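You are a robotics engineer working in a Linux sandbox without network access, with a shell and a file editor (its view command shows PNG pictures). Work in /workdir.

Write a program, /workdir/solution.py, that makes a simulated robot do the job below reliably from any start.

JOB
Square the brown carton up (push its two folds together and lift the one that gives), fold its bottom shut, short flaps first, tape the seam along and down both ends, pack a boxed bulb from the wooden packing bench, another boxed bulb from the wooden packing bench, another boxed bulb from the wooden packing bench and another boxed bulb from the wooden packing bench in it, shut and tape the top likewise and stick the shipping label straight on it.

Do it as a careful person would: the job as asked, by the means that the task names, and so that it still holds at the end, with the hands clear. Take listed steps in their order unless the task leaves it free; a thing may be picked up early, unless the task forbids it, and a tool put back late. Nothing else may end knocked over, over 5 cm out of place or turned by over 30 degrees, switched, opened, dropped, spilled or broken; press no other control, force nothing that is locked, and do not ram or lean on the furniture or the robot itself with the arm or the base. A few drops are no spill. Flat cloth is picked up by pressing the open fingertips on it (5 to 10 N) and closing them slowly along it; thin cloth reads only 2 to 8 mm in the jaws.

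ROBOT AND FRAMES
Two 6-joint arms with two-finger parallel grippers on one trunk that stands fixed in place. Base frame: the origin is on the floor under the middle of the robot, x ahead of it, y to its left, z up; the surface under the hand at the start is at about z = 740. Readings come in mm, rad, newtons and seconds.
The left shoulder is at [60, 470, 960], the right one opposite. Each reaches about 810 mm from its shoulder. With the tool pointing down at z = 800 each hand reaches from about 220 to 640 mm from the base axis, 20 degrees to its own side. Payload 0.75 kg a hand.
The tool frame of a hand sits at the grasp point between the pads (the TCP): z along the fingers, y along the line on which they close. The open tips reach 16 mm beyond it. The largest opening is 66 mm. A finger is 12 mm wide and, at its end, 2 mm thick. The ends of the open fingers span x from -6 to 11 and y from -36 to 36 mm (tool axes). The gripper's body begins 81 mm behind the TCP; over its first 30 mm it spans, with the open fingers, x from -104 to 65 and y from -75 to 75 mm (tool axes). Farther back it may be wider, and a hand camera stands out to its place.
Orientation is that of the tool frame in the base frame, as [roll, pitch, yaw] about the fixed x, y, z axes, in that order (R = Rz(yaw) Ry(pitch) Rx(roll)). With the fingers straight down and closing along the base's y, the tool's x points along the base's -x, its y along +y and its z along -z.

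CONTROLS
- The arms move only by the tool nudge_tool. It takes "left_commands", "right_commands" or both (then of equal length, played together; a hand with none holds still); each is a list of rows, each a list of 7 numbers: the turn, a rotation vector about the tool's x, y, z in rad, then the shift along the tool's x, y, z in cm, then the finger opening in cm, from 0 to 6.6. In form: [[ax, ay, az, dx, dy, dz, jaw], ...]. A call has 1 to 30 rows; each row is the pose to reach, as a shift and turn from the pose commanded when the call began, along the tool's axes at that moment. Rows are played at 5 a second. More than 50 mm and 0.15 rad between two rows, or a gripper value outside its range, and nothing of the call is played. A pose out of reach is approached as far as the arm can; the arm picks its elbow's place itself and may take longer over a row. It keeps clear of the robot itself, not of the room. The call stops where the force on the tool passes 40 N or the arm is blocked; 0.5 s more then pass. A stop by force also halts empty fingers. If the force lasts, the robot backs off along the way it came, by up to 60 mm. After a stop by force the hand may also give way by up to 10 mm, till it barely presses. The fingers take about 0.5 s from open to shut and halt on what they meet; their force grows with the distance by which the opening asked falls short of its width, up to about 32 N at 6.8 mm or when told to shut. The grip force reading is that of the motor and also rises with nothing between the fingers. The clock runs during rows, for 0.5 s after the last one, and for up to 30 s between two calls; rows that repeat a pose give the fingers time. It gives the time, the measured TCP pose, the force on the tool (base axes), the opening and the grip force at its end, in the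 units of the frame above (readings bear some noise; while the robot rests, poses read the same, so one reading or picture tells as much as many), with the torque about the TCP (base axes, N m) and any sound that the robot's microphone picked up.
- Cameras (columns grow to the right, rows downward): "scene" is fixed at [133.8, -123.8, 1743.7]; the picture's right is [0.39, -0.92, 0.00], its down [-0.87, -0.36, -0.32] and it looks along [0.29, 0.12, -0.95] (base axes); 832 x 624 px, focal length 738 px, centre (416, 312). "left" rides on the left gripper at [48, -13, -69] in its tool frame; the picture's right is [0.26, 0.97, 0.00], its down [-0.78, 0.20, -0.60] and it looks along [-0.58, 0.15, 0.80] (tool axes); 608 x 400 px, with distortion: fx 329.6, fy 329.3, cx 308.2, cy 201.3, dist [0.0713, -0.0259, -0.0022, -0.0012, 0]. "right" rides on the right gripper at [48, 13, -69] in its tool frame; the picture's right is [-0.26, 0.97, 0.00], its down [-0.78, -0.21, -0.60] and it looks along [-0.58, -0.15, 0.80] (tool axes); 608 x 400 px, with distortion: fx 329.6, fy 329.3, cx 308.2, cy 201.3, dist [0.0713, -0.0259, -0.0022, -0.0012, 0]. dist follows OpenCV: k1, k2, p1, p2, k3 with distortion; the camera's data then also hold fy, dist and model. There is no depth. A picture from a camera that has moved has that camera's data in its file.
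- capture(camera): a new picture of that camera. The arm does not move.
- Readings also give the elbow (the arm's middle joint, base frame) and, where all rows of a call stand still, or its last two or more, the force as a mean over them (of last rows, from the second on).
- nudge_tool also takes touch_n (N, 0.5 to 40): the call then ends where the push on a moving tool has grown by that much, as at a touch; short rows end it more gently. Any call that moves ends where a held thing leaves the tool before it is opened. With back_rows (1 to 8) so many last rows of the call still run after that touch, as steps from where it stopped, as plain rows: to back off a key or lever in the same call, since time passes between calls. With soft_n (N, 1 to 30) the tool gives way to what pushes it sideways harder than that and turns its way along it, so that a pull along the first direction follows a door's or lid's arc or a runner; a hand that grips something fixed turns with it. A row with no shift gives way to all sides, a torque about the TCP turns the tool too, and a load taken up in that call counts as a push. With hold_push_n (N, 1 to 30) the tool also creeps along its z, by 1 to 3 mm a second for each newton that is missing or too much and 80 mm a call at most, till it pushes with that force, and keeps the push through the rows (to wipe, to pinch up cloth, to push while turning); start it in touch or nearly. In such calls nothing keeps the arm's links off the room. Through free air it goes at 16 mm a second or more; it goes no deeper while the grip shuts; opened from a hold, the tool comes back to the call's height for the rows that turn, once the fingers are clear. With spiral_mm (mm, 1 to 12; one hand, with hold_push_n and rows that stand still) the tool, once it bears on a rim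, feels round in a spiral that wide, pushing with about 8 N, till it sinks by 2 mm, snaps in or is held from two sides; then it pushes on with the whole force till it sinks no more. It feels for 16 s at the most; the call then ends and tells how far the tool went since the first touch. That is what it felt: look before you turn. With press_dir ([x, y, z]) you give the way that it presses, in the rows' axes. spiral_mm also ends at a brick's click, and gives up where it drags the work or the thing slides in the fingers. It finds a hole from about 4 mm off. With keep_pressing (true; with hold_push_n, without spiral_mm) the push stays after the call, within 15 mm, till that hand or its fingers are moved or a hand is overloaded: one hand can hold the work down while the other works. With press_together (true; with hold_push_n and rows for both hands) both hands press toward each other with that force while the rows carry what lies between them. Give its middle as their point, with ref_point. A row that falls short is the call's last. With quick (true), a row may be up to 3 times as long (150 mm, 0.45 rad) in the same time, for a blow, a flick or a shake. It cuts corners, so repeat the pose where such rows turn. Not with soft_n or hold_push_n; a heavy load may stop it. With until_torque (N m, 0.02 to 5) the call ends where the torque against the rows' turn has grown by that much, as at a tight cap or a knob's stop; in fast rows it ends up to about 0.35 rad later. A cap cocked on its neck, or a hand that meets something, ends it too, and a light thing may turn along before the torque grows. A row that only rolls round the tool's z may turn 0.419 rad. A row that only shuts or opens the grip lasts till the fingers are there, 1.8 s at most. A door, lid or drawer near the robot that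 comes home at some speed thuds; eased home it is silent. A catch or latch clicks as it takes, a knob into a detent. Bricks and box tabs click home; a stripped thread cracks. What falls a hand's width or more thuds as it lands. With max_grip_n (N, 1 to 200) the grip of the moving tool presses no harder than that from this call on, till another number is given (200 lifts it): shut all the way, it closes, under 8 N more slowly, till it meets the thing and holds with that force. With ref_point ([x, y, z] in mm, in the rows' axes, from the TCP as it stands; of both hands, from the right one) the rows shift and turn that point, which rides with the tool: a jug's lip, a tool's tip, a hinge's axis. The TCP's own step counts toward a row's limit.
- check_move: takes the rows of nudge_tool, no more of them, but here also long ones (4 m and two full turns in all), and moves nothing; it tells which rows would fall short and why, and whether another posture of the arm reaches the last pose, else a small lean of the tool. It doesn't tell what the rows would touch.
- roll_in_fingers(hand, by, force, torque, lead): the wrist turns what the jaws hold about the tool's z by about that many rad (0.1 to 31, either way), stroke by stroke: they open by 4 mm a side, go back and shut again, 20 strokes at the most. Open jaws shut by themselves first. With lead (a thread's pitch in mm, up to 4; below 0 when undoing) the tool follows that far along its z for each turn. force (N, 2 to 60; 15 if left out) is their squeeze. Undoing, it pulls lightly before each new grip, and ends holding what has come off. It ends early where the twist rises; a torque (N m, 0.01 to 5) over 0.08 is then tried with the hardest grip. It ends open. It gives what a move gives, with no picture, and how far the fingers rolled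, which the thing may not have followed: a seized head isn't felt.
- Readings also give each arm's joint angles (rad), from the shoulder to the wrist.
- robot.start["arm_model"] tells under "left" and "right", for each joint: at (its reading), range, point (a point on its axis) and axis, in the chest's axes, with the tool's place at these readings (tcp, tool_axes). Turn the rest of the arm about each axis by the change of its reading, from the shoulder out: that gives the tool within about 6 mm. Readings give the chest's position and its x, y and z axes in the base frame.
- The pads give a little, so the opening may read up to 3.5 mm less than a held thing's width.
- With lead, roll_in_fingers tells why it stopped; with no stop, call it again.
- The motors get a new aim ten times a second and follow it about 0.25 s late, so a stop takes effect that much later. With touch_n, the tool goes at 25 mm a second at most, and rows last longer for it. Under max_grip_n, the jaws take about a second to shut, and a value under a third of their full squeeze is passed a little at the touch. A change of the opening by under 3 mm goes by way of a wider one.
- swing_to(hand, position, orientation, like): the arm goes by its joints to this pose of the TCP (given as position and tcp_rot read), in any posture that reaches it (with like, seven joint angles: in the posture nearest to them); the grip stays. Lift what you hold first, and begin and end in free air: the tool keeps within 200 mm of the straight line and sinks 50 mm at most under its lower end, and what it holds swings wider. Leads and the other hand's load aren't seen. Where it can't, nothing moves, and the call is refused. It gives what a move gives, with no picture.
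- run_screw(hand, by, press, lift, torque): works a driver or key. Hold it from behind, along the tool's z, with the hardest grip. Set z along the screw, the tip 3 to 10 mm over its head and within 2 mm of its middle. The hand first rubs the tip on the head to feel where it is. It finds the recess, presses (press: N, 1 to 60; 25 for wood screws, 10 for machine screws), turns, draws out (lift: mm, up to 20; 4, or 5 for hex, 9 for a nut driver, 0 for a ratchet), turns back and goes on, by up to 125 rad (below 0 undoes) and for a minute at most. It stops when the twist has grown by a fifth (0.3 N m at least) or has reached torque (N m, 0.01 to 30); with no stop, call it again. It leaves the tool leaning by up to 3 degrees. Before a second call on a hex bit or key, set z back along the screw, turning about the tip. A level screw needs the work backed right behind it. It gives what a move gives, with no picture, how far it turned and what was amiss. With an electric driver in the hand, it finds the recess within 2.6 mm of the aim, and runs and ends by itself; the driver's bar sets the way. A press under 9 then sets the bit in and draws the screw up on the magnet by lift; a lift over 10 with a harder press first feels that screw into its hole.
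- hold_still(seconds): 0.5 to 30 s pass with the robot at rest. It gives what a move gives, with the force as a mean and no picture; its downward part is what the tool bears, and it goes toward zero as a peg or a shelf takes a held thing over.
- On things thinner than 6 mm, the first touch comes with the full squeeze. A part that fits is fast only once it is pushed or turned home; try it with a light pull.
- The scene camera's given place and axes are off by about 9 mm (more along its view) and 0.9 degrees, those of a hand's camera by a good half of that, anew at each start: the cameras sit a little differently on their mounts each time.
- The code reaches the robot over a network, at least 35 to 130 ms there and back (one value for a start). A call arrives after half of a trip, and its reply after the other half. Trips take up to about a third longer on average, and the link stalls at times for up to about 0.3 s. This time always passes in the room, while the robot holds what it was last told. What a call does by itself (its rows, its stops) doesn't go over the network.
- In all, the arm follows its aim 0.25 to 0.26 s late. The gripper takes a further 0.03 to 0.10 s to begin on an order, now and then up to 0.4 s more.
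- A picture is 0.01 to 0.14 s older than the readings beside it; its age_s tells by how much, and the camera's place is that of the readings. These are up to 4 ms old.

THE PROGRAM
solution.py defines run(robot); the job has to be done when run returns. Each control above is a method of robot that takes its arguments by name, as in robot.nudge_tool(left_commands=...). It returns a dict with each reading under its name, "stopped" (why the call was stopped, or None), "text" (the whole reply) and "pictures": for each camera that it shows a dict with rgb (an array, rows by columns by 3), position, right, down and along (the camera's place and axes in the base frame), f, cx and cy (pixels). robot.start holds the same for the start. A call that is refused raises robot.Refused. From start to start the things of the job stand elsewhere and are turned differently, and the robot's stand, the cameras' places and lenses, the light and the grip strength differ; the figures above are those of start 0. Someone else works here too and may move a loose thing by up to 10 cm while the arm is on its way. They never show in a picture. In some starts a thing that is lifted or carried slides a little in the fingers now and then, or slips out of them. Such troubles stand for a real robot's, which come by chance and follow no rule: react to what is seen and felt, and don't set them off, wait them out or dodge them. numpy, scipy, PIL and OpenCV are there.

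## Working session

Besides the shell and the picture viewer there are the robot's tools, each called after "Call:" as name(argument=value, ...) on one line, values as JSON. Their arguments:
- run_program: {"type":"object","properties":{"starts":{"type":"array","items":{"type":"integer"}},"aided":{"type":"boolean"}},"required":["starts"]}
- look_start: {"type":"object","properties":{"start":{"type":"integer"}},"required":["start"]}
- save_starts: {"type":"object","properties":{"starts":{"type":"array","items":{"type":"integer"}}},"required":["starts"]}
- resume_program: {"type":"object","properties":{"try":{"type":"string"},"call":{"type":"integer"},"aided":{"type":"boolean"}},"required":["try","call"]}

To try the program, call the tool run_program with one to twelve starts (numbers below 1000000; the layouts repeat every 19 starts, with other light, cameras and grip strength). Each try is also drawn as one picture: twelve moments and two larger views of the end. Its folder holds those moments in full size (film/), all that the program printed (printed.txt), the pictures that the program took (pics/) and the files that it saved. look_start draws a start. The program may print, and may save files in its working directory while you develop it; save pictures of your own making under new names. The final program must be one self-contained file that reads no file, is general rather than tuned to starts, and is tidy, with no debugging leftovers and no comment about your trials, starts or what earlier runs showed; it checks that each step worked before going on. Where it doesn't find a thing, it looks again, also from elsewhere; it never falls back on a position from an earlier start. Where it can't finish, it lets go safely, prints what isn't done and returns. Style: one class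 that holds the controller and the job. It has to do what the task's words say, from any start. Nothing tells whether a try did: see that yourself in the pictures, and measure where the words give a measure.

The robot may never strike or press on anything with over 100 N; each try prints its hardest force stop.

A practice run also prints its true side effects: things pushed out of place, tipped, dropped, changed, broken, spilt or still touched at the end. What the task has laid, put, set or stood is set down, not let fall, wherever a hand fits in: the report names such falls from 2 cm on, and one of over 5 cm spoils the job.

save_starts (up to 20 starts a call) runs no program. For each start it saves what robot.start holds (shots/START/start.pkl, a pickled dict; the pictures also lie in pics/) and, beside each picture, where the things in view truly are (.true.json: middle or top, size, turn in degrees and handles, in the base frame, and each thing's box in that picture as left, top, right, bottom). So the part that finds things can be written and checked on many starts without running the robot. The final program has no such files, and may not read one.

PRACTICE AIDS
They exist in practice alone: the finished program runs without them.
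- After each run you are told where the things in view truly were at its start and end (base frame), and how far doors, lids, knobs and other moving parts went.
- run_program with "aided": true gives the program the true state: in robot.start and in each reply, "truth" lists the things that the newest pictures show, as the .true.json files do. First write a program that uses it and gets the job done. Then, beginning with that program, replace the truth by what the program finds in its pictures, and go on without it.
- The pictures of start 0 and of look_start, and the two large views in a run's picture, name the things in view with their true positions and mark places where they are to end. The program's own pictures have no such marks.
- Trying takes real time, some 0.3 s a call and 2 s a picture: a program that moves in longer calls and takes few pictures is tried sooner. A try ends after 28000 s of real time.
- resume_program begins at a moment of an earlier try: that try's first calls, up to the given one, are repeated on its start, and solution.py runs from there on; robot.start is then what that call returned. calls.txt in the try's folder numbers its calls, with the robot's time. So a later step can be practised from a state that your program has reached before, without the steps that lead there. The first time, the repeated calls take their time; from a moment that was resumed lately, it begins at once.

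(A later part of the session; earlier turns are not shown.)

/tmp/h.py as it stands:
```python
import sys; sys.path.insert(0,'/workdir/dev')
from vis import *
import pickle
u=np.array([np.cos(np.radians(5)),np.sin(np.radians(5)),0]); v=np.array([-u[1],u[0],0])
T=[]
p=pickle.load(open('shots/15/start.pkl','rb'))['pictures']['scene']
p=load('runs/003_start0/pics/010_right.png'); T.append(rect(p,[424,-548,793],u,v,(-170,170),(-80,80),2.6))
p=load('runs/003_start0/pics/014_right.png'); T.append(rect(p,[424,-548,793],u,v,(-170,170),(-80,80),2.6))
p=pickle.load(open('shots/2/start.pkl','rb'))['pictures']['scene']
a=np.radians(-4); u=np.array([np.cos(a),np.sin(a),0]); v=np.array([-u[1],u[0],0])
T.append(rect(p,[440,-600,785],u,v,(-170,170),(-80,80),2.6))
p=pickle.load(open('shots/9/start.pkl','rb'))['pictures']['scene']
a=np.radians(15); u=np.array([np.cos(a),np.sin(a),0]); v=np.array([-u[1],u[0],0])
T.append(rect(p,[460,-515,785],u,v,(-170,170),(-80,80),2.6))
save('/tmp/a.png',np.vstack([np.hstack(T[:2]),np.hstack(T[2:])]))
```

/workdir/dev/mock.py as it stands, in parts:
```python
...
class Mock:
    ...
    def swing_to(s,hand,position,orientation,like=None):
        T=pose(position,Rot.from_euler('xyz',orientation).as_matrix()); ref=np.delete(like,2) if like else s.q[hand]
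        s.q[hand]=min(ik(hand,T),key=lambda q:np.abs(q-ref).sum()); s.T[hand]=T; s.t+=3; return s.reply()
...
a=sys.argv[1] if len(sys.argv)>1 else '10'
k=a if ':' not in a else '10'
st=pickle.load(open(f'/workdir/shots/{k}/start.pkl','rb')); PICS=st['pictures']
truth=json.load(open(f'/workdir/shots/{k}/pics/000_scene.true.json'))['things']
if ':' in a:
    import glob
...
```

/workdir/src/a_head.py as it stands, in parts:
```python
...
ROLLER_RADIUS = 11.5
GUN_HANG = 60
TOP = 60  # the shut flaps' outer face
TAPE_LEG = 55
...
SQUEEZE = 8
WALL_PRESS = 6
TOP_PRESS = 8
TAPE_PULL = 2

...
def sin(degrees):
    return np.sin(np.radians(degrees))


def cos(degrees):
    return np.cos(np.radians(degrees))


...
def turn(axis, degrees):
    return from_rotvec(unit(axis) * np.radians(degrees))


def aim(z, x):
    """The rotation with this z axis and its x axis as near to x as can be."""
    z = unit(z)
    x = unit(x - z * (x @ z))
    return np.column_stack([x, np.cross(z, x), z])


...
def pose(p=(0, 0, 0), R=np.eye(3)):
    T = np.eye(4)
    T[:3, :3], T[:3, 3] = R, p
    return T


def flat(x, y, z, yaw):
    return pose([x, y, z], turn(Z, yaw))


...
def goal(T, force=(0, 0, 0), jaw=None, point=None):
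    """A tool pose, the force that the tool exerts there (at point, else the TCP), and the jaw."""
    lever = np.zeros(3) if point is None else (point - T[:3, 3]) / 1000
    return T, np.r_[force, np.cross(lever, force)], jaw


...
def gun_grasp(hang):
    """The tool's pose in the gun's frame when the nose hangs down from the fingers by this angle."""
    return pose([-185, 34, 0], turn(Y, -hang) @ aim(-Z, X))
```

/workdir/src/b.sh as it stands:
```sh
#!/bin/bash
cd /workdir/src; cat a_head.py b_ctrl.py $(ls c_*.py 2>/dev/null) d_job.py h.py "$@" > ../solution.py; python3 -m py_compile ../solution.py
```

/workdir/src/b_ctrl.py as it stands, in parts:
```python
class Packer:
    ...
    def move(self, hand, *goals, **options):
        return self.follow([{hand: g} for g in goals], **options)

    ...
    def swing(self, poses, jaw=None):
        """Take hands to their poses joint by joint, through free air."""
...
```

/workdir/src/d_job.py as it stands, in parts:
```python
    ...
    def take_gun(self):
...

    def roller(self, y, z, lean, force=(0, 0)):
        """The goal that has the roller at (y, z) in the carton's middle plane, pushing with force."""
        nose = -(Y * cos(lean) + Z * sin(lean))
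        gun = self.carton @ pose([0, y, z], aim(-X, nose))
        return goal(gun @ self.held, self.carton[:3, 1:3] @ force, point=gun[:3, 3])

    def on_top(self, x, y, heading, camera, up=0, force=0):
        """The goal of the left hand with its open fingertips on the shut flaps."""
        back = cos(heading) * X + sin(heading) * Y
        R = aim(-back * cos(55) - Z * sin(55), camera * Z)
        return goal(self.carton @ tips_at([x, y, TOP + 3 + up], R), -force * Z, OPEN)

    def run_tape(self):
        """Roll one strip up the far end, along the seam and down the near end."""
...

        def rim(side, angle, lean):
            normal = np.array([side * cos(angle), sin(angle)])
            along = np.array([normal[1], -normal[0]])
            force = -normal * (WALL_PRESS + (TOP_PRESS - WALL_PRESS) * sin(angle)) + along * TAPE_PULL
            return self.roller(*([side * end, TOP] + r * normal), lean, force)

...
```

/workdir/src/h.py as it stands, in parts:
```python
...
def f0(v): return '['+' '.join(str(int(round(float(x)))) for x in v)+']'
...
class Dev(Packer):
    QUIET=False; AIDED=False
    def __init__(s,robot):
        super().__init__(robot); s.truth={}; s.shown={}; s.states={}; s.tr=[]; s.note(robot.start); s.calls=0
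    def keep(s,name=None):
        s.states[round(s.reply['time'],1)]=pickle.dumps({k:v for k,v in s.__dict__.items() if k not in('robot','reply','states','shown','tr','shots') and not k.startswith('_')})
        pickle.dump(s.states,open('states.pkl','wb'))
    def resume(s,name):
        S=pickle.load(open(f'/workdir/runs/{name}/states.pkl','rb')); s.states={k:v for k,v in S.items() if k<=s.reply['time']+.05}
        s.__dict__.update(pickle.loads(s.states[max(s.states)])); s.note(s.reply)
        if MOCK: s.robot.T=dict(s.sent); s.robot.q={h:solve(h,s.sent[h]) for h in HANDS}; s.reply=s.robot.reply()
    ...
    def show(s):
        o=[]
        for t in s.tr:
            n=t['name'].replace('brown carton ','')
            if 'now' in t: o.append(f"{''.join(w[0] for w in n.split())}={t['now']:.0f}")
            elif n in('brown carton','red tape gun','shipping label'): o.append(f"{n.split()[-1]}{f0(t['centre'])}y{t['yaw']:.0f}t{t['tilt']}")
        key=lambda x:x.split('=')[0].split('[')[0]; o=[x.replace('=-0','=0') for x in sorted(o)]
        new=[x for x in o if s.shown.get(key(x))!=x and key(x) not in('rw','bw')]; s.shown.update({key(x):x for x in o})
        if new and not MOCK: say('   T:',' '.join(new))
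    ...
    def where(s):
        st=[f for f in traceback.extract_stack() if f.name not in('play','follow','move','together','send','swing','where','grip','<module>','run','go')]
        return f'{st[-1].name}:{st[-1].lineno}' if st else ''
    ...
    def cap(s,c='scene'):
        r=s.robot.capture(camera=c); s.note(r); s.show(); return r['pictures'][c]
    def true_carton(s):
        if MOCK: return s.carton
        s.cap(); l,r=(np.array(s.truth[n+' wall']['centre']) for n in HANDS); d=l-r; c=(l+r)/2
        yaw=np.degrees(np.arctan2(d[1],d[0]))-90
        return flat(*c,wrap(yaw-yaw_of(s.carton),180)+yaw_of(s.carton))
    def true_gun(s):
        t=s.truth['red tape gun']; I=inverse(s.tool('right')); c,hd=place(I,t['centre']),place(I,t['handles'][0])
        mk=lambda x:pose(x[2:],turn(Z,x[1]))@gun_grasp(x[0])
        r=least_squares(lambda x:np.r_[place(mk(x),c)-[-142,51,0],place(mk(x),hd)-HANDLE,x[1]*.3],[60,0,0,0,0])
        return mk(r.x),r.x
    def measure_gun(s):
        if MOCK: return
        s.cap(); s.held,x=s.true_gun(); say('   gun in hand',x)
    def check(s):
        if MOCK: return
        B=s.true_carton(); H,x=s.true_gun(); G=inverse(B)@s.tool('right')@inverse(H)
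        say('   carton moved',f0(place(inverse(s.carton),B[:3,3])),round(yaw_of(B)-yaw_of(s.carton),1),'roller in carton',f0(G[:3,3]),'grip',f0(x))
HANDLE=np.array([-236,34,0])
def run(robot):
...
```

Call:
resume_program(try="037_start10", call=125, aided=true)

```text
start 10: the program ran to its end; ended at 353 s after 55 calls; force stops 0; side effects: bulb carton left is still touched; bulb carton back bottom is still touched; tape gun is still touched; picture: runs/051_start10/film.png
truly, at the start (base frame, mm): brown carton middle [390.0, -40.0, 742.0], turned -90.0 degrees; boxed bulb middle [467.0, 173.0, 764.0], turned 148.0 degrees; brown carton inside top [340.0, -40.0, 823.0], turned -90.0 degrees; boxed bulb middle [309.0, 265.0, 764.0], turned -4.0 degrees; boxed bulb middle [435.0, 264.0, 764.0], turned 5.0 degrees; boxed bulb middle [303.0, 170.0, 764.0], turned 3.0 degrees; shipping label middle [575.0, 215.0, 815.0], turned -90.0 degrees; brown carton left bottom flap middle [298.0, 0.0, 748.0], turned to 0.0 degrees (shut 90.0, open 0.0); brown carton front bottom flap middle [294.0, -40.0, 742.0], turned to 0.0 degrees (shut 90.0, open 0.0); label feeder middle [601.0, 215.0, 777.0], turned -90.0 degrees; brown carton left wall middle [390.0, 0.0, 748.0], turned to 2.0 degrees (shut 90.0, open 0.0); brown carton back bottom flap middle [294.0, -200.0, 751.0], turned to 0.0 degrees (shut 90.0, open 0.0); brown carton back wall middle [390.0, -200.0, 751.0], turned to 178.0 degrees (shut 90.0, open 0.0); brown carton left top flap middle [482.0, 0.0, 748.0], turned to 0.0 degrees (shut 90.0, open 0.0); brown carton front top flap middle [486.0, -40.0, 742.0], turned to 0.0 degrees (shut 90.0, open 0.0); brown carton back top flap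 middle [486.0, -200.0, 751.0], turned to 0.0 degrees (shut 90.0, open 0.0)
truly, at the end (base frame, mm): brown carton middle [280.0, -124.0, 876.0], turned -29.0 degrees; boxed bulb middle [275.0, 376.0, 764.0], turned 88.0 degrees; brown carton inside top [320.0, -53.0, 926.0], turned -29.0 degrees; boxed bulb middle [420.0, 376.0, 764.0], turned 89.0 degrees; boxed bulb middle [491.0, 377.0, 764.0], turned -94.0 degrees; boxed bulb middle [348.0, 374.0, 764.0], turned 89.0 degrees; shipping label middle [575.0, 215.0, 815.0], turned -90.0 degrees; brown carton back bottom flap middle [339.0, -16.0, 932.0], turned to 90.3 degrees (shut 90.0, open 0.0); brown carton front bottom flap middle [300.0, -89.0, 932.0], turned to 89.4 degrees (shut 90.0, open 0.0); brown carton right bottom flap middle [390.0, -92.0, 928.0], turned to 90.0 degrees (shut 90.0, open 0.0); brown carton back wall middle [358.0, 20.0, 876.0], turned to 89.5 degrees (shut 90.0, open 0.0); red tape gun middle [201.0, -21.0, 1136.0], turned -52.0 degrees; brown carton left bottom flap middle [249.0, -12.0, 928.0], turned to 90.0 degrees (shut 90.0, open 0.0); brown carton right wall middle [426.0, -112.0, 876.0], turned to 90.5 degrees (shut 90.0, open 0.0); brown carton left wall middle [213.0, 7.0, 876.0], turned to 90.5 degrees (shut 90.0, open 0.0); brown carton back top flap middle [358.0, 19.0, 780.0], turned to 1.1 degrees (shut 90.0, open 0.0)
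truly, parts that move: brown carton left bottom flap turns from 90 (shut) to 0 (open) degrees: 0 at the start, 0 to 90 on the way, 90 at the end; brown carton front bottom flap turns from 90 (shut) to 0 (open) degrees: 0 at the start, 0 to 90.3 on the way, 89.4 at the end; brown carton left wall turns from 90 (shut) to 0 (open) degrees: 2 at the start, 2 to 90.6 on the way, 90.5 at the end; brown carton back bottom flap turns from 90 (shut) to 0 (open) degrees: 0 at the start, 0 to 90.3 on the way, 90.3 at the end; brown carton back wall turns from 90 (shut) to 0 (open) degrees: 178 at the start, 89.4 to 178 on the way, 89.5 at the end; brown carton left top flap turns from 90 (shut) to 0 (open) degrees: 0 at the start, 0 to 1 on the way, 0.9 at the end; brown carton front top flap turns from 90 (shut) to 0 (open) degrees: 0 at the start, -1.7 to 0.5 on the way, 0.5 at the end; brown carton back top flap turns from 90 (shut) to 0 (open) degrees: 0 at the start, 0 to 1.6 on the way, 1.1 at the end
```

```bash
cd /workdir; cut -c1-170 runs/051_start10/log.txt; python3 dev/m.py last 4 .6 150,100,832,624 all
```

```text
t242.1 _run_code:88 l [380 85 1047] e[1 1 -2] F[1 0 -2] j66.0
   T: bbf=52 carton[306 -9 876]y-89t90 fbf=52 ftf=-1 label[575 215 815]y-90t0 lbf=87 lw=90 rbf=87 rtf=0
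t247.2 park:299 l [300 420 999] e[0 0 -1] F[2 -1 1] j66.0 | r [299 -421 1000] e[-1 -1 0] F[3 1 0] j65.6
   T: gun[424 -448 769]y5t0
[387.5  -8.  876. ] 0.7044208113800892
t252.1 carry:314 l [385 162 968] e[0 0 -1] F[-2 2 0] j66.0 | r [390 -178 968] e[0 1 -1] F[-3 -1 -1] j65.6
   T: btf=1
t253.3 carry:315 l [385 153 898] e[-1 0 -1] F[1 0 1] j66.0 | r [388 -168 899] e[-1 1 0] F[1 0 1] j65.6
t255.2 carry:316 l [385 128 899] e[-1 0 0] F[-3 12 1] j66.0 | r [390 -143 899] e[1 0 -1] F[-3 -13 0] j65.6
   T: bbf=51 carton[306 -10 876]y-89t90
t258.9 carry:317 l [258 -46 913] e[2 0 0] F[-7 10 0] j66.0 | r [473 -212 915] e[-1 -2 2] F[2 -7 0] j65.6
   T: carton[318 -193 876]y-37t90 fbf=51 ftf=0
t261.3 carry:318 l [245 -37 894] e[1 0 -5] F[0 -4 -1] j66.0 | r [486 -220 901] e[0 -1 1] F[-5 -1 0] j65.6
t262.8 carry:319 l [227 -25 967] e[-1 1 -3] F[0 0 -2] j66.0 | r [501 -231 970] e[-1 0 1] F[-6 -2 -2] j65.6
t269.4 park:299 r [300 -420 1000] e[0 0 0] F[2 0 1] j65.6
   T: ltf=1
[ 367.5 -127.5  876. ] 52.98932676639691 [ 365. -128.  876.]
t270.8 _run_code:88 l [307 -78 1034] e[2 2 2] F[-2 4 -2] j66.0
t274.4 _run_code:88 l [307 -79 955] e[3 0 3] F[3 -5 17] j64.9
   T: bbf=90 carton[319 -193 876]y-37t90 fbf=90 ftf=-1 lbf=90 rbf=90
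t281.2 take_gun:343 r [373 -459 916] e[-10 9 17] F[-2 0 1] j49.6
   T: carton[319 -192 876]y-37t90
t283.1 take_gun:343 r [382 -469 898] e[0 0 -1] F[-3 0 0] j49.6
t285.5 take_gun:344 r [381 -470 768] e[-2 -1 -1] F[0 0 2] j49.6
t287.0 take_gun:345 r [381 -470 767] e[-2 -1 -2] F[-1 1 5] j22.4
   T: btf=2
t290.8 take_gun:347 r [381 -471 955] e[-1 -3 -4] F[1 1 -6] j21.8
   T: gun[419 -448 920]y9t51
t292.1 take_gun:350 r [383 -470 1037] e[1 -2 -2] F[1 0 -6] j21.8
   T: gun[421 -447 1002]y9t51
{'name': 'red tape gun', 'centre': [421.0, -447.0, 1002.0], 'size': [307.0, 125.0, 58.0], 'yaw': 9.0, 'tilt': 51, 'foot_top_z': [865.0, 1140.0], 'handles': [[365.0, -473.
t299.2 run_tape:374 r [517 -345 1098] e[-41 -74 -22] F[-4 -1 -5] j21.8
   T: gun[481 -329 1061]y130t52
t303.1 run_tape:374 r [558 -270 1122] e[0 1 2] F[-6 -1 -8] j21.8
   T: gun[555 -286 1070]y-178t81
   gun in hand [50.32 -0.35 -8.36 -2.19 -6.39]
t304.8 run_tape:376 r [556 -258 1059] e[1 2 -4] F[6 2 -3] j21.8
   T: gun[556 -268 1005]y145t90
t307.1 run_tape:377 r [532 -237 1060] e[-4 9 -3] F[9 -1 -3] j23.1
   T: gun[535 -248 1005]y143t90
   >> heard: rip
   T: gun[535 -248 1005]y144t90
   carton moved [1 0 0] -0.1 roller in carton [4 -135 -4] grip [50 -6 -15 -18 -7]
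t310.1 run_tape:379 r [529 -234 1124] e[-6 12 6] F[1 -3 -4] j23.5
   T: gun[533 -244 1069]y137t91
   >> heard: rip, rip
   T: gun[531 -242 1071]y140t91
   carton moved [1 0 0] -0.1 roller in carton [7 -125 63] grip [50 -6 -13 -15 -6]
t313.3 run_tape:381 r [525 -237 1114] e[-1 2 -16] F[5 1 -2] j23.1
   T: gun[528 -251 1060]y163t88
   carton moved [1 0 0] -0.1 roller in carton [-11 -134 49] grip [50 -5 -14 -17 -7]
t316.6 run_tape:384 r [477 -208 1115] e[13 -16 -17] F[10 -3 -1] j27.5
   T: btf=1 carton[318 -192 877]y-37t90 gun[494 -232 1064]y-77t80
   T: carton[317 -192 877]y-37t90
   carton moved [0 0 0] 0.2 roller in carton [-22 -132 41] grip [47 -13 -24 -43 -6]
t319.1 run_tape:386 l [305 -80 997] e[1 0 -5] F[0 -1 -2] j66.0
   T: btf=0 carton[279 -126 879]y-29t90 ftf=0 gun[464 -207 1057]y179t86 lw=91
t323.4 run_tape:387 l [357 5 1003] e[1 -1 0] F[-4 3 -2] j66.0
   T: gun[464 -207 1057]y180t86
t324.7 run_tape:388 l [346 -26 970] e[-1 -1 3] F[-3 2 -1] j66.0
t326.8 run_tape:389 l [348 -25 950] e[1 1 -2] F[1 0 15] j65.6
   T: btf=1 carton[281 -125 876]y-29t90 gun[465 -209 1057]y-180t86
   carton moved [31 83 0] 8.0 roller in carton [-67 -137 45] grip [49 -4 -17 -14 -11]
t332.4 run_tape:391 r [321 -86 1130] e[-12 8 -11] F[-1 -2 -3] j21.8
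   T: carton[280 -124 876]y-29t90 gun[328 -128 1082]y-95t70 lw=90
   >> heard: snap
   carton moved [31 83 0] 7.8 roller in carton [-102 -19 63] grip [34 2 -16 2 -11]
t339.2 run_tape:393 r [167 24 1080] e[-2 -6 -12] F[-1 -5 -4] j21.8
   T: gun[184 -33 1057]y-72t69
t340.2 run_tape:393 r [156 32 1077] e[-12 1 -15] F[1 -6 -5] j21.8
   T: gun[175 -27 1055]y-71t69
   carton moved [31 83 0] 7.8 roller in carton [-114 91 52] grip [27 2 -17 3 -11]
t343.5 run_tape:395 r [180 30 1082] e[20 -7 1] F[0 2 -4] j21.8
   T: gun[199 -29 1065]y-69t72
   carton moved [31 83 0] 7.8 roller in carton [-104 56 67] grip [28 2 -17 5 -11]
t346.5 run_tape:397 r [180 30 1029] e[21 -7 3] F[-1 0 0] j21.8
   T: gun[190 -32 1022]y-80t68
   T: gun[190 -32 1021]y-80t68
   carton moved [31 83 0] 7.8 roller in carton [-140 70 41] grip [15 0 -17 -2 -9]
t348.9 run_tape:399 r [226 -3 1061] e[26 -9 1] F[0 4 -3] j21.8
   T: gun[234 -62 1038]y-86t62
   carton moved [31 83 0] 7.8 roller in carton [-134 49 38] grip [17 0 -17 -1 -10]
t352.7 run_tape:401 r [176 25 1177] e[0 0 2] F[1 -5 -7] j21.8
   T: fbf=89 gun[201 -21 1136]y-52t81
   carton moved [31 83 0] 7.8 roller in carton [-49 93 113] grip [43 3 -17 5 -15]
(1636, 1570)
```

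View /tmp/m.png

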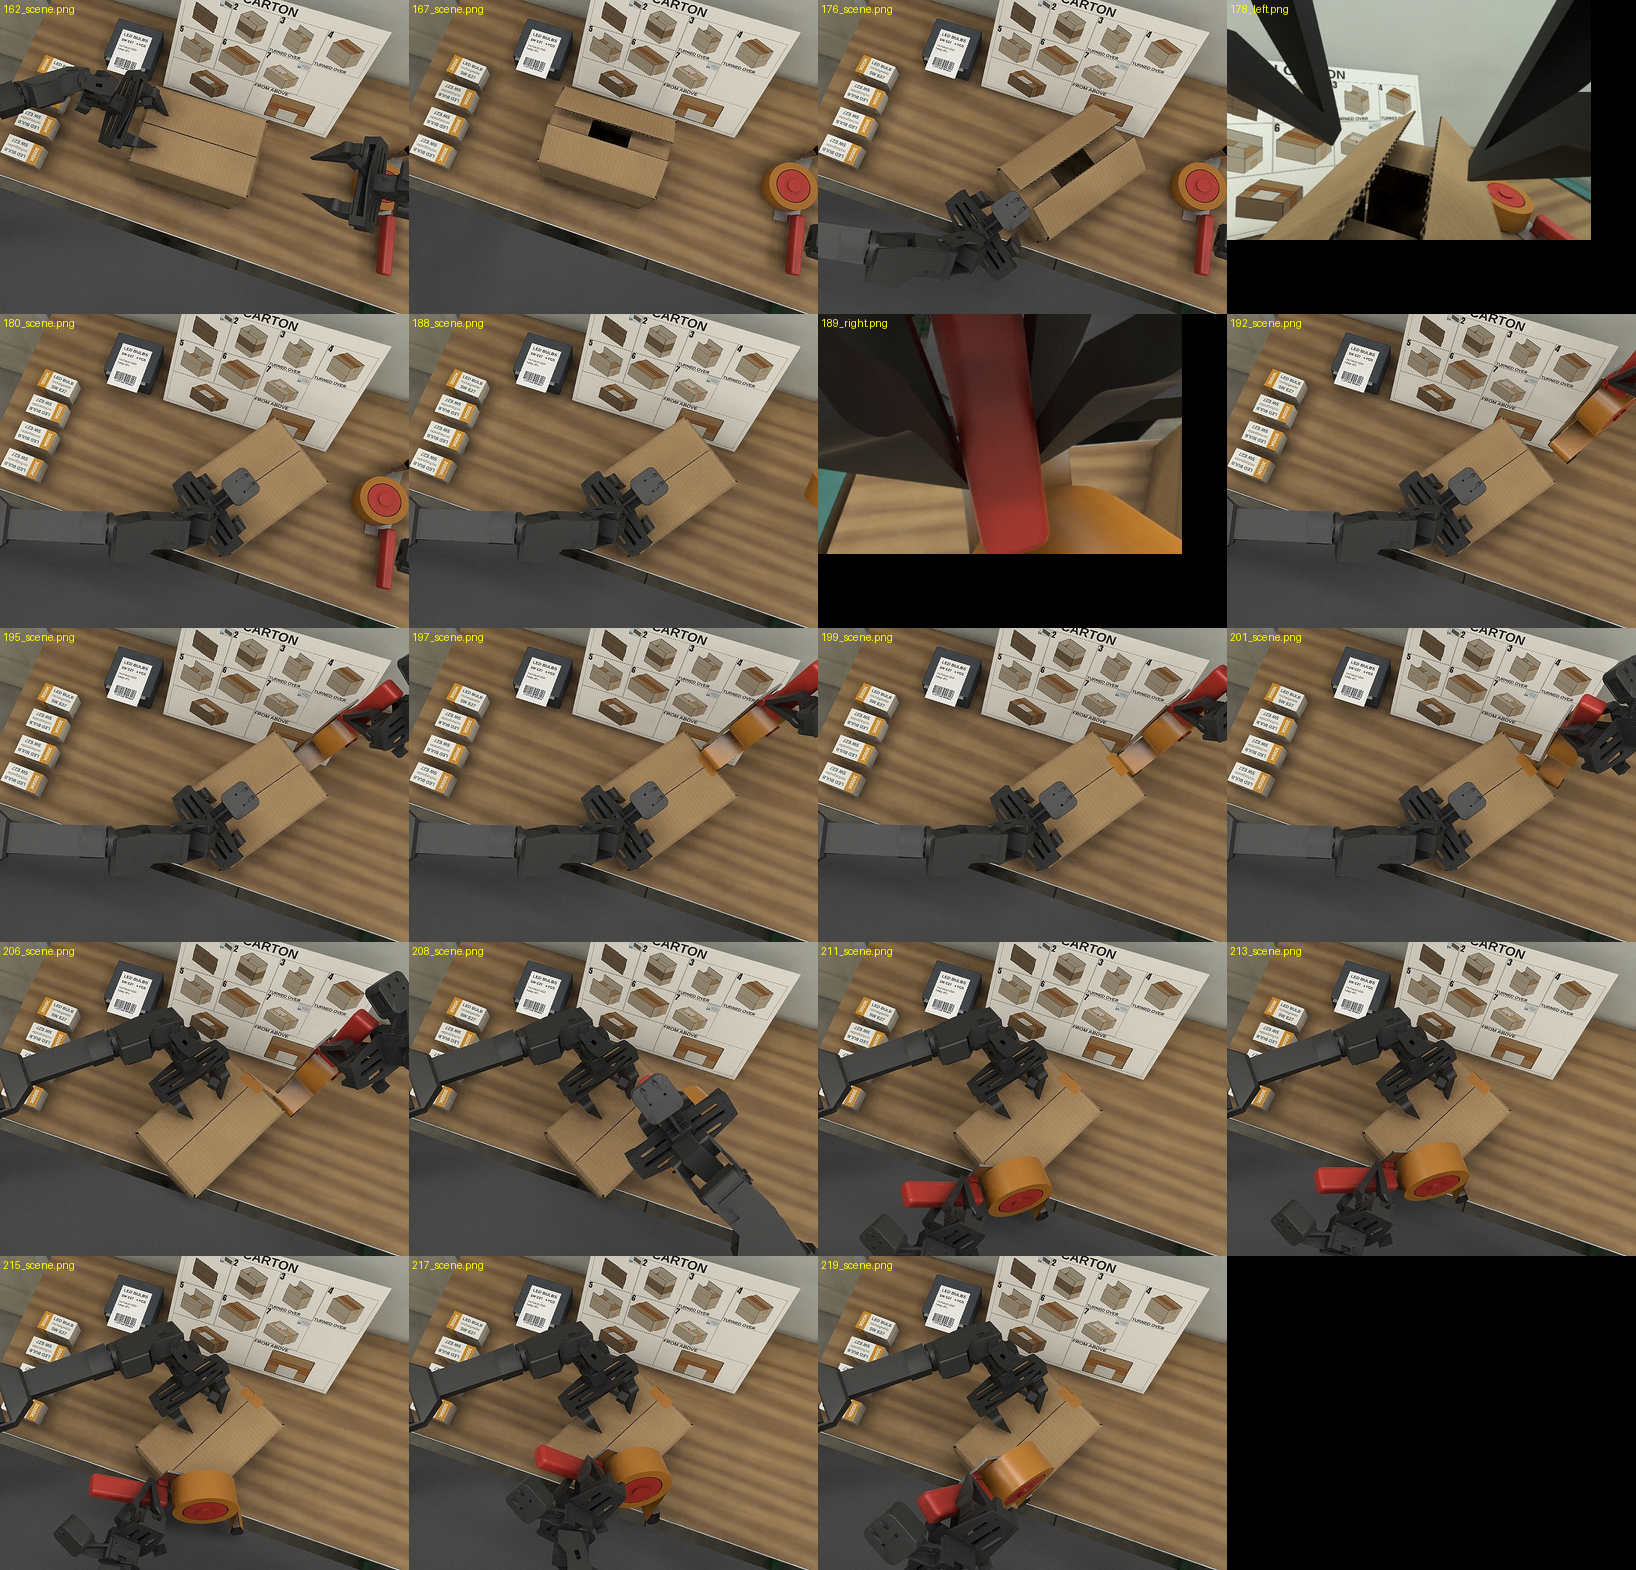

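```bash
cd /workdir/src; python3 - <<'EOF'
s=open('d_job.py').read()
a=s.index("    def roller(self"); b=s.index("    def on_top")
s=s[:a]+'''    def roller(self, y, z, lean, force=(0, 0)):
        """The goal that has the roller at (y, z) in the carton's middle plane, pushing with force.

        The push pries the handle round in the fingers, so the hand turns ahead by as much.
        """
        gun = self.carton @ pose([0, y, z], aim(-X, -Y * cos(lean) - Z * sin(lean)))
        T, wrench, jaw = goal(gun @ self.held, self.carton[:3, 1:3] @ force, point=gun[:3, 3])
        pry = turn(gun[:3, 2], GRIP_GIVE * (wrench[3:] @ gun[:3, 2]))
        return pose(T[:3, 3], pry @ T[:3, :3]), wrench, jaw

'''+s[b:]
a=s.index("        def rim(side"); 
s=s[:a]+'''        self.swing({"right": self.roller(-end - 45, TOP + 10, 104)[0]})
        self.measure_gun()
        self.move("right", self.roller(-end - 35, low, 104), speed=60)
        inward = (WALL_PRESS, 0)
        self.move("right", self.roller(-end - r, low, 104), self.roller(-end - r, low, 104, inward), speed=25, spin=0.15)
        self.check()
        self.move("right", self.roller(-end - r, TOP, 104, inward), speed=25)
        self.check()
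        self.move("right", self.roller(-end + 16, TOP + r + 5, 102), speed=10, spin=0.08)
        self.check()
        press = (TAPE_PULL, -TOP_PRESS)
        self.move("right", self.roller(-end + 16, TOP + r, 102, press), speed=20)
        self.check()
        self.move("right", self.roller(-50, TOP + r, 98, press), speed=35)
        self.check()
        self.move("left", self.on_top(0, 70, 90, -1), self.on_top(0, 70, 90, -1, 50), speed=60)
        self.swing({"left": self.on_top(90, 90, 0, 1, 50)[0]})
        self.move("left", self.on_top(60, 78, 0, 1, 15), speed=80)
        self.move("left", self.on_top(60, 78, 0, 1), self.on_top(60, 78, 0, 1, force=12), speed=30)
        self.check()
        self.move("right", self.roller(20, TOP + r, 72, press), speed=35, spin=0.25)
        self.check()
        press = (TAPE_PULL, -WALL_PRESS)
        self.move("right", self.roller(100, TOP + r, 40, press), speed=35, spin=0.25)
        self.check()
        self.move("right", self.roller(end + 10, TOP + r, 38, press), speed=15)
        self.check()
        inward = (-WALL_PRESS, 0)
        self.move("right", self.roller(end + r, TOP - 8, 38, inward), speed=15, spin=0.15)
        self.check()
        self.move("right", self.roller(end + r, low, 38, inward), speed=25)
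        self.check()
        self.move("right", self.roller(end + r, low, 56, inward), spin=0.2)
        self.check()
        self.move("right", self.roller(end + r + 30, low, 56), self.roller(end + r + 30, TOP + 60, 56), speed=50)
        self.check()

'''
open('d_job.py','w').write(s)
s=open('a_head.py').read()
s=s.replace("GUN_HANG = 60","GUN_HANG = 50\nGRIP_GIVE = 6  # degrees for each N m").replace("WALL_PRESS = 6","WALL_PRESS = 5").replace("TAPE_PULL = 2","TAPE_PULL = 1").replace("return pose([-185, 34, 0], turn(Y, -hang) @ aim(-Z, X))","return pose([-180, 34, -8], turn(Y, -hang) @ aim(-Z, X))")
open('a_head.py','w').write(s)
s=open('h.py').read()
s=s.replace("'roller in carton',f0(G[:3,3]),'grip',f0(x))","'roller in carton',f0(G[:3,3]),'hang,pry',f0(x[:2]),'at',f0(H[:3,3]),'lean',round(np.degrees(np.arctan2(-G[2,0],-G[1,0]))))").replace("x[1]*.3]","x[1]*.03]").replace("mk=lambda x:pose(x[2:],turn(Z,x[1]))@gun_grasp(x[0])","mk=lambda x:pose(x[2:],turn(Z,x[1])@gun_grasp(x[0])[:3,:3])").replace("[60,0,0,0,0])","[60,0,-180,34,0])").replace("s.cap(); l,r=","s.cap(); l,r=")
s=s.replace("'<module>','run','go')","'<module>','run','_run_code')")
open('h.py','w').write(s)
EOF
cat > t1.py <<'EOF'
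def go(s):
    s.resume('051_start10'); s.QUIET=True
    G=flat(424,-448,769,5); s.gun=G@pose([142,-51,0])
    s.take_gun(); s.QUIET=False
    s.run_tape()
EOF
./b.sh t1.py; grep -n "274\.\|275\." ../runs/051_start10/calls.txt; python3 - <<'EOF'
s=open('/workdir/dev/mock.py').read()
s=s.replace("if ':' in a:","if '@' in a: st['time']=float(a[1:])\nif ':' in a:").replace("k=a if ':' not in a else '10'","k=a if a.isdigit() else '10'")
s=s.replace("ref=np.delete(like,2) if like else","ref=np.delete(like,2) if like is not None else")
open('/workdir/dev/mock.py','w').write(s)
EOF
python3 ../dev/mock.py @274.5
```

```text
141:141 274.4 s nudge_tool
142:142 274.5 s capture
  ! take_gun:344 right joints [ 0.01 -0.34  2.09 -0.    0.99  0.28] [0.2  0.06 2.13 0.   1.35 2.99]
  ! take_gun:345 right joints [ 0.01  0.09  2.12 -0.    0.56  2.99] [ 0.01  0.39  2.19 -0.    0.94  2.99]
  ! take_gun:346 right joints [ 0.01  0.39  2.19 -0.    0.56  2.99] [ 0.01  0.39  2.19 -0.    0.56  2.99]
  ! take_gun:348 right joints [ 0.01 -0.04  1.99 -0.    0.6   2.99] [ 0.01  0.35  2.19 -0.    1.19  2.99]
  ! take_gun:351 right joints [ 0.01 -0.1   1.78 -0.    1.28  2.99] [ 0.01 -0.06  1.93 -0.    1.46  2.99]
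mock done 26 calls 77 s
```

Call:
resume_program(try="051_start10", call=142, aided=true)

```text
start 10: the program ran to its end; ended at 356 s after 39 calls; force stops 0; side effects: bulb carton back bottom is still touched; tape gun is still touched; picture: runs/052_start10/film.png
truly, at the start (base frame, mm): brown carton middle [390.0, -40.0, 742.0], turned -90.0 degrees; boxed bulb middle [467.0, 173.0, 764.0], turned 148.0 degrees; brown carton inside top [340.0, -40.0, 823.0], turned -90.0 degrees; boxed bulb middle [309.0, 265.0, 764.0], turned -4.0 degrees; boxed bulb middle [435.0, 264.0, 764.0], turned 5.0 degrees; boxed bulb middle [303.0, 170.0, 764.0], turned 3.0 degrees; shipping label middle [575.0, 215.0, 815.0], turned -90.0 degrees; brown carton left bottom flap middle [298.0, 0.0, 748.0], turned to 0.0 degrees (shut 90.0, open 0.0); brown carton front bottom flap middle [294.0, -40.0, 742.0], turned to 0.0 degrees (shut 90.0, open 0.0); label feeder middle [601.0, 215.0, 777.0], turned -90.0 degrees; brown carton left wall middle [390.0, 0.0, 748.0], turned to 2.0 degrees (shut 90.0, open 0.0); brown carton back bottom flap middle [294.0, -200.0, 751.0], turned to 0.0 degrees (shut 90.0, open 0.0); brown carton back wall middle [390.0, -200.0, 751.0], turned to 178.0 degrees (shut 90.0, open 0.0); brown carton left top flap middle [482.0, 0.0, 748.0], turned to 0.0 degrees (shut 90.0, open 0.0); brown carton front top flap middle [486.0, -40.0, 742.0], turned to 0.0 degrees (shut 90.0, open 0.0); brown carton back top flap middle [486.0, -200.0, 751.0], turned to 0.0 degrees (shut 90.0, open 0.0)
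truly, at the end (base frame, mm): brown carton middle [287.0, -128.0, 876.0], turned -22.0 degrees; boxed bulb middle [275.0, 376.0, 764.0], turned 88.0 degrees; boxed bulb middle [420.0, 376.0, 764.0], turned 89.0 degrees; boxed bulb middle [491.0, 377.0, 764.0], turned -94.0 degrees; boxed bulb middle [348.0, 374.0, 764.0], turned 89.0 degrees; shipping label middle [575.0, 215.0, 815.0], turned -90.0 degrees; brown carton back bottom flap middle [332.0, -14.0, 932.0], turned to 90.3 degrees (shut 90.0, open 0.0); brown carton right bottom flap middle [392.0, -83.0, 928.0], turned to 90.0 degrees (shut 90.0, open 0.0); brown carton front bottom flap middle [303.0, -91.0, 932.0], turned to 90.3 degrees (shut 90.0, open 0.0); red tape gun middle [210.0, -15.0, 1126.0], turned -34.0 degrees; brown carton back wall middle [347.0, 24.0, 876.0], turned to 89.5 degrees (shut 90.0, open 0.0); brown carton left bottom flap middle [242.0, -21.0, 928.0], turned to 90.0 degrees (shut 90.0, open 0.0); brown carton right wall middle [430.0, -98.0, 876.0], turned to 90.5 degrees (shut 90.0, open 0.0); brown carton left wall middle [204.0, -6.0, 876.0], turned to 90.5 degrees (shut 90.0, open 0.0); carton leaflet middle [643.0, -90.0, 873.0], turned -90.0 degrees; label feeder middle [601.0, 215.0, 777.0], turned -90.0 degrees
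truly, parts that move: brown carton left bottom flap turns from 90 (shut) to 0 (open) degrees: 0 at the start, 0 to 90 on the way, 90 at the end; brown carton front bottom flap turns from 90 (shut) to 0 (open) degrees: 0 at the start, 0 to 90.3 on the way, 90.3 at the end; brown carton left wall turns from 90 (shut) to 0 (open) degrees: 2 at the start, 2 to 90.5 on the way, 90.5 at the end; brown carton back bottom flap turns from 90 (shut) to 0 (open) degrees: 0 at the start, 0 to 90.3 on the way, 90.3 at the end; brown carton back wall turns from 90 (shut) to 0 (open) degrees: 178 at the start, 89.5 to 178 on the way, 89.5 at the end; brown carton left top flap turns from 90 (shut) to 0 (open) degrees: 0 at the start, 0 to 1 on the way, 0.9 at the end; brown carton front top flap turns from 90 (shut) to 0 (open) degrees: 0 at the start, -1.7 to 0.6 on the way, 0.3 at the end; brown carton back top flap turns from 90 (shut) to 0 (open) degrees: 0 at the start, 0 to 0 on the way, 0 at the end
```

```bash
cd /workdir; cut -c1-170 runs/052_start10/log.txt | grep -v "T: gun"; python3 dev/m.py last 4 .8 380,170,832,530 all
```

```text
t299.0 run_tape:373 r [514 -345 1080] e[-53 -77 -32] F[-3 -1 -6] j21.8
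   T: bbf=90 carton[319 -192 876]y-37t90 fbf=90 ftf=-1 gun[472 -327 1064]y133t35 label[575 215 815]y-90t0 lbf=90 ltf=1 lw=90 rbf=90
t303.2 run_tape:373 r [568 -267 1115] e[1 1 3] F[-4 -1 -5] j21.8
   gun in hand [  29.43   -0.92 -186.09   32.88   -8.21]
t305.3 run_tape:375 r [560 -260 1051] e[1 1 -3] F[6 0 -4] j21.8
t307.7 run_tape:377 r [539 -245 1056] e[-1 3 2] F[-2 -3 -5] j23.8
   >> heard: rip
   carton moved [1 0 0] -0.1 roller in carton [4 -136 2] hang,pry [30 -9] at [-189 34 -9] lean 102
t310.7 run_tape:379 r [539 -243 1107] e[-2 4 -2] F[4 -2 -6] j24.1
   >> heard: rip
   carton moved [1 0 0] -0.1 roller in carton [0 -136 53] hang,pry [29 -10] at [-189 33 -9] lean 102
t315.5 run_tape:381 r [517 -229 1126] e[4 -2 -2] F[5 0 -2] j22.8
   >> heard: rip
   carton moved [1 0 0] -0.1 roller in carton [8 -125 65] hang,pry [32 -6] at [-190 33 -9] lean 97
t316.9 run_tape:384 r [513 -229 1108] e[-1 -2 -15] F[3 0 -3] j22.8
   carton moved [1 0 0] -0.1 roller in carton [-2 -135 44] hang,pry [32 -6] at [-190 33 -10] lean 93
t319.8 run_tape:386 r [469 -202 1110] e[10 -16 -17] F[9 -3 -3] j25.5
   >> heard: rip
   carton moved [1 1 0] 0.0 roller in carton [-8 -137 41] hang,pry [32 -13] at [-191 33 -9] lean 77
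t322.4 run_tape:388 l [304 -80 996] e[0 0 -6] F[0 -2 -3] j66.0
   T: carton[286 -129 878]y-22t90 ftf=1 gun[465 -199 1056]y81t98 rtf=0
t326.6 run_tape:389 l [356 6 1003] e[1 0 0] F[-4 4 -1] j66.0
t327.9 run_tape:390 l [347 -26 968] e[0 0 1] F[-4 3 -1] j66.0
t330.0 run_tape:391 l [348 -25 950] e[1 0 -2] F[0 0 17] j66.0
   T: carton[287 -129 876]y-22t90 ftf=0 gun[466 -201 1056]y79t98
   carton moved [29 85 0] 15.1 roller in carton [-47 -141 43] hang,pry [41 -2] at [-194 33 -14] lean 92
t335.4 run_tape:393 r [348 -101 1121] e[13 -8 -14] F[7 -3 -2] j26.5
   T: carton[287 -128 876]y-22t90 gun[383 -134 1085]y-25t89
   carton moved [30 86 0] 14.9 roller in carton [-36 -131 64] hang,pry [41 -14] at [-196 31 -14] lean 56
t341.4 run_tape:396 r [192 13 1088] e[-3 0 -4] F[0 -3 -1] j24.1
   >> heard: snap, rip
   carton moved [30 86 0] 14.9 roller in carton [4 0 70] hang,pry [42 -9] at [-196 31 -15] lean 36
t344.8 run_tape:398 r [164 35 1086] e[-2 1 -2] F[1 -3 0] j23.5
   >> heard: rip
   carton moved [30 86 0] 14.9 roller in carton [15 33 70] hang,pry [42 -9] at [-196 32 -15] lean 35
t347.0 run_tape:401 r [181 29 1071] e[16 -6 3] F[0 -1 -2] j21.8
   >> heard: snap
   carton moved [30 86 0] 14.9 roller in carton [-13 5 69] hang,pry [37 -2] at [-197 33 -16] lean 29
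t349.9 run_tape:403 r [181 33 1036] e[16 -3 14] F[0 0 4] j22.8
   carton moved [30 86 0] 14.9 roller in carton [-17 -15 69] hang,pry [34 -7] at [-197 33 -16] lean 18
t352.3 run_tape:405 r [223 0 1070] e[18 -5 16] F[0 4 4] j24.5
   carton moved [30 86 0] 14.9 roller in carton [-31 -43 70] hang,pry [31 -11] at [-196 32 -14] lean 30
t356.1 run_tape:407 r [180 25 1166] e[0 2 -3] F[0 1 -6] j20.4
   carton moved [30 86 0] 14.9 roller in carton [-9 79 103] hang,pry [32 1] at [-201 32 -17] lean 58
(1444, 1152)
```

View /tmp/m.png

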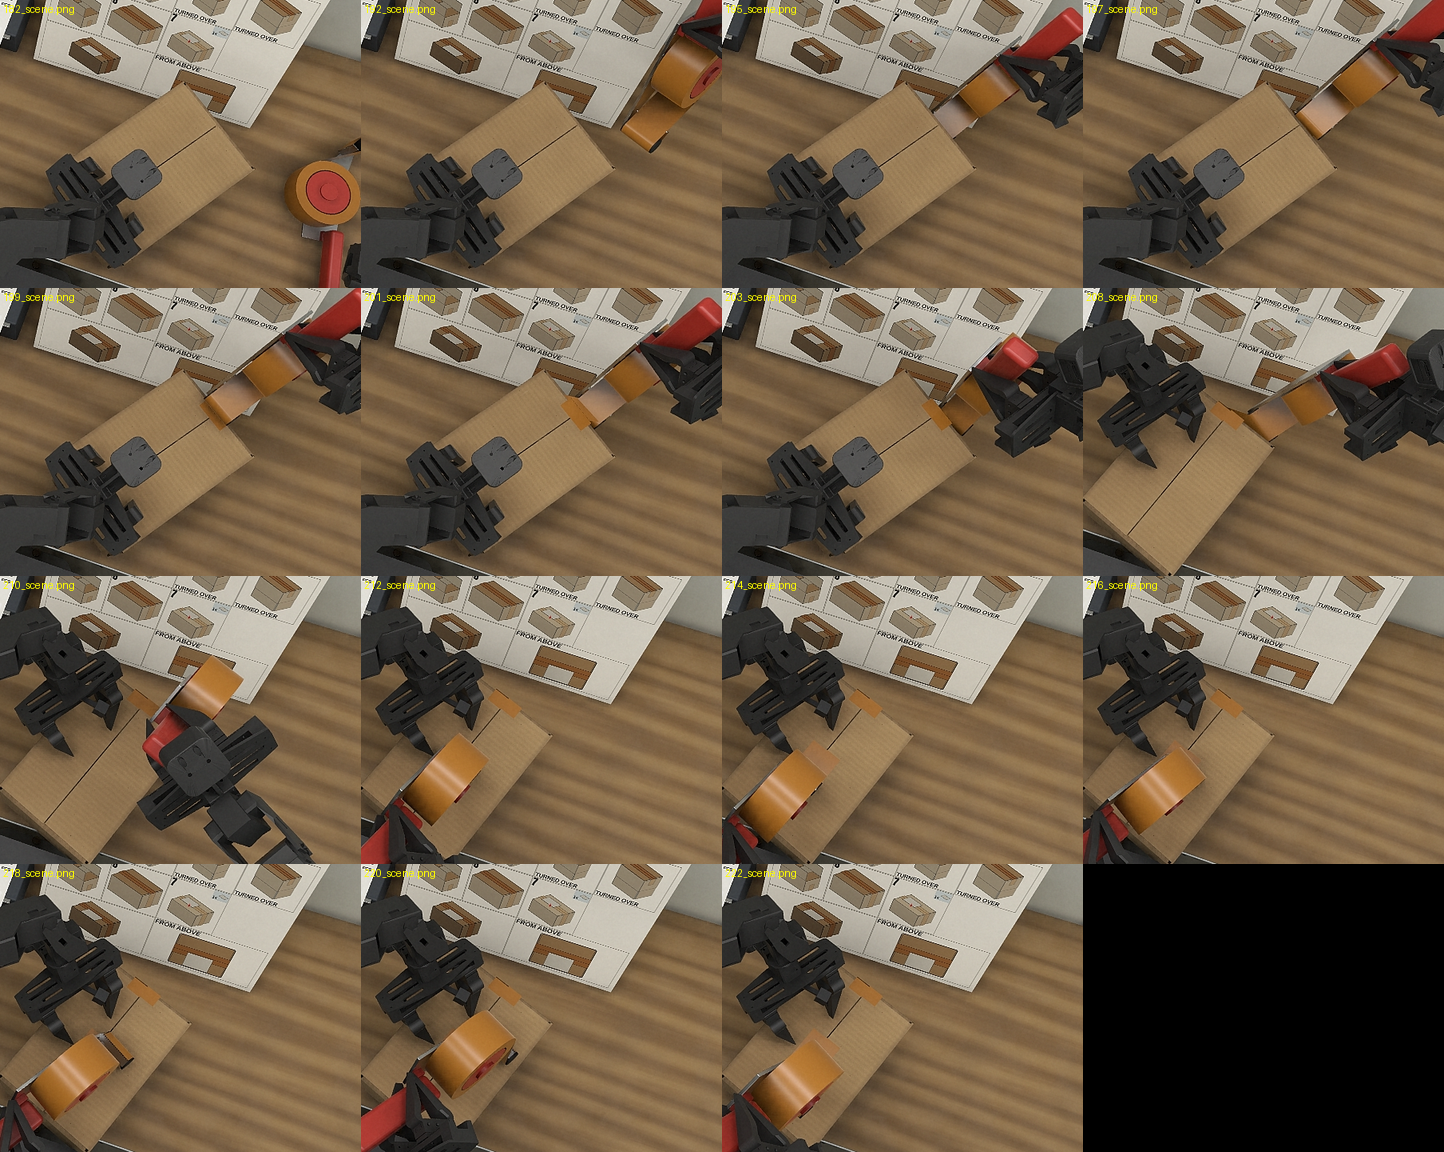

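```bash
cd /workdir/src; python3 - <<'EOF'
s=open('d_job.py').read()
a=s.index('        self.swing({"right": self.roller(-end - 45'); 
s=s[:a]+'''        self.swing({"right": self.roller(-end - 45, TOP + 10, 100)[0]})
        self.measure_gun()
        self.move("right", self.roller(-end - 35, low, 100), speed=60)
        inward = (WALL_PRESS, 0)
        self.move("right", self.roller(-end - r, low, 100), self.roller(-end - r, low, 100, inward), speed=25, spin=0.15)
        self.move("right", self.roller(-end - r, TOP - 10, 98, inward), speed=25)
        self.check()
        self.move("right", self.roller(-end - r, TOP + 2, 80, inward), speed=25, spin=0.15)
        self.check()
        self.move("right", self.roller(-end - 4, TOP + r + 4, 78, (WALL_PRESS - 2, 0)), speed=8, spin=0.05)
        self.check()
        press = (TAPE_PULL, -TOP_PRESS)
        self.move("right", self.roller(-end + 20, TOP + r, 78, press), speed=20)
        self.check(1)
        self.move("right", self.roller(-60, TOP + r, 82, press), speed=35)
        self.check(1)
        self.move("left", self.on_top(0, 70, 90, -1), self.on_top(0, 70, 90, -1, 50), speed=60)
        self.swing({"left": self.on_top(90, 90, 0, 1, 50)[0]})
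        self.move("left", self.on_top(60, 78, 0, 1, 15), speed=80)
        self.move("left", self.on_top(60, 78, 0, 1), self.on_top(60, 78, 0, 1, force=12), speed=30)
        self.check(1)
        self.move("right", self.roller(20, TOP + r, 68, press), speed=35, spin=0.25)
        self.check(1)
        press = (TAPE_PULL, -WALL_PRESS)
        self.move("right", self.roller(100, TOP + r, 40, press), speed=35, spin=0.25)
        self.check(1)
        self.move("right", self.roller(end + 8, TOP + r, 38, press), speed=15)
        self.check()
        inward = (-WALL_PRESS, 0)
        self.move("right", self.roller(end + r + 3, TOP - 10, 38), self.roller(end + r, TOP - 10, 38, inward), speed=15, spin=0.15)
        self.check()
        self.move("right", self.roller(end + r, low, 38, inward), speed=25)
        self.check()
        self.move("right", self.roller(end + r, low, 56, inward), spin=0.2)
        self.check()
        self.move("right", self.roller(end + r + 30, low, 56), self.roller(end + r + 30, TOP + 60, 56), speed=50)
        self.check()

'''
open('d_job.py','w').write(s)
s=open('a_head.py').read()
s=s.replace("GRIP_GIVE = 6","GRIP_GIVE = 9").replace("TOP = 60","TOP = 58")
open('a_head.py','w').write(s)
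s=open('h.py').read()
s=s.replace("def check(s):","def check(s,top=0):").replace("HANDLE=np","        if top and G[2,3]<62: raise RuntimeError('roller not on top')\nHANDLE=np")
s=s.replace("elif n in('brown carton','red tape gun','shipping label')","elif n in s.WATCH").replace("QUIET=False;","QUIET=False; WATCH=('brown carton','shipping label');")
open('h.py','w').write(s)
EOF
cat > t1.py <<'EOF'
def go(s):
    s.resume('052_start10'); s.QUIET=False
    s.run_tape()
EOF
./b.sh t1.py; grep -n " 303\." ../runs/052_start10/calls.txt; python3 ../dev/mock.py @303.3
```

```text
150:150 303.2 s nudge_tool
151:151 303.4 s capture
mock done 20 calls 52 s
```

Call:
resume_program(try="052_start10", call=150, aided=true)

```text
start 10: the program ran to its end; ended at 358 s after 33 calls; force stops 0; side effects: bulb carton back bottom is still touched; tape gun is still touched; picture: runs/053_start10/film.png
truly, at the start (base frame, mm): brown carton middle [390.0, -40.0, 742.0], turned -90.0 degrees; boxed bulb middle [467.0, 173.0, 764.0], turned 148.0 degrees; brown carton inside top [340.0, -40.0, 823.0], turned -90.0 degrees; boxed bulb middle [309.0, 265.0, 764.0], turned -4.0 degrees; boxed bulb middle [435.0, 264.0, 764.0], turned 5.0 degrees; boxed bulb middle [303.0, 170.0, 764.0], turned 3.0 degrees; shipping label middle [575.0, 215.0, 815.0], turned -90.0 degrees; brown carton left bottom flap middle [298.0, 0.0, 748.0], turned to 0.0 degrees (shut 90.0, open 0.0); brown carton front bottom flap middle [294.0, -40.0, 742.0], turned to 0.0 degrees (shut 90.0, open 0.0); label feeder middle [601.0, 215.0, 777.0], turned -90.0 degrees; brown carton left wall middle [390.0, 0.0, 748.0], turned to 2.0 degrees (shut 90.0, open 0.0); brown carton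 back bottom flap middle [294.0, -200.0, 751.0], turned to 0.0 degrees (shut 90.0, open 0.0); brown carton back wall middle [390.0, -200.0, 751.0], turned to 178.0 degrees (shut 90.0, open 0.0); brown carton left top flap middle [482.0, 0.0, 748.0], turned to 0.0 degrees (shut 90.0, open 0.0); brown carton front top flap middle [486.0, -40.0, 742.0], turned to 0.0 degrees (shut 90.0, open 0.0); brown carton back top flap middle [486.0, -200.0, 751.0], turned to 0.0 degrees (shut 90.0, open 0.0)
truly, at the end (base frame, mm): brown carton middle [318.0, -193.0, 876.0], turned -37.0 degrees; boxed bulb middle [275.0, 376.0, 764.0], turned 88.0 degrees; brown carton inside top [367.0, -127.0, 926.0], turned -37.0 degrees; boxed bulb middle [420.0, 376.0, 764.0], turned 89.0 degrees; boxed bulb middle [491.0, 377.0, 764.0], turned -94.0 degrees; boxed bulb middle [348.0, 374.0, 764.0], turned 89.0 degrees; shipping label middle [575.0, 215.0, 815.0], turned -90.0 degrees; brown carton left bottom flap middle [302.0, -78.0, 928.0], turned to 90.0 degrees (shut 90.0, open 0.0); red tape gun middle [202.0, -11.0, 1127.0], turned -38.0 degrees; brown carton back bottom flap middle [392.0, -94.0, 932.0], turned to 90.3 degrees (shut 90.0, open 0.0); brown carton back wall middle [416.0, -62.0, 876.0], turned to 90.1 degrees (shut 90.0, open 0.0); brown carton left wall middle [270.0, -54.0, 876.0], turned to 89.9 degrees (shut 90.0, open 0.0); brown carton front bottom flap middle [342.0, -160.0, 932.0], turned to 90.2 degrees (shut 90.0, open 0.0); brown carton right bottom flap middle [432.0, -176.0, 928.0], turned to 90.0 degrees (shut 90.0, open 0.0); brown carton left top flap middle [270.0, -54.0, 784.0], turned to 0.9 degrees (shut 90.0, open 0.0); brown carton right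 wall middle [465.0, -200.0, 876.0], turned to 89.9 degrees (shut 90.0, open 0.0)
truly, parts that move: brown carton left bottom flap turns from 90 (shut) to 0 (open) degrees: 0 at the start, 0 to 90 on the way, 90 at the end; brown carton front bottom flap turns from 90 (shut) to 0 (open) degrees: 0 at the start, 0 to 90.3 on the way, 90.2 at the end; brown carton left wall turns from 90 (shut) to 0 (open) degrees: 2 at the start, 2 to 89.9 on the way, 89.9 at the end; brown carton back bottom flap turns from 90 (shut) to 0 (open) degrees: 0 at the start, 0 to 90.3 on the way, 90.3 at the end; brown carton back wall turns from 90 (shut) to 0 (open) degrees: 178 at the start, 90.1 to 178 on the way, 90.1 at the end; brown carton left top flap turns from 90 (shut) to 0 (open) degrees: 0 at the start, 0 to 1 on the way, 0.9 at the end; brown carton front top flap turns from 90 (shut) to 0 (open) degrees: 0 at the start, -1.1 to 0 on the way, -1.1 at the end; brown carton back top flap turns from 90 (shut) to 0 (open) degrees: 0 at the start, 0 to 0 on the way, 0 at the end
```

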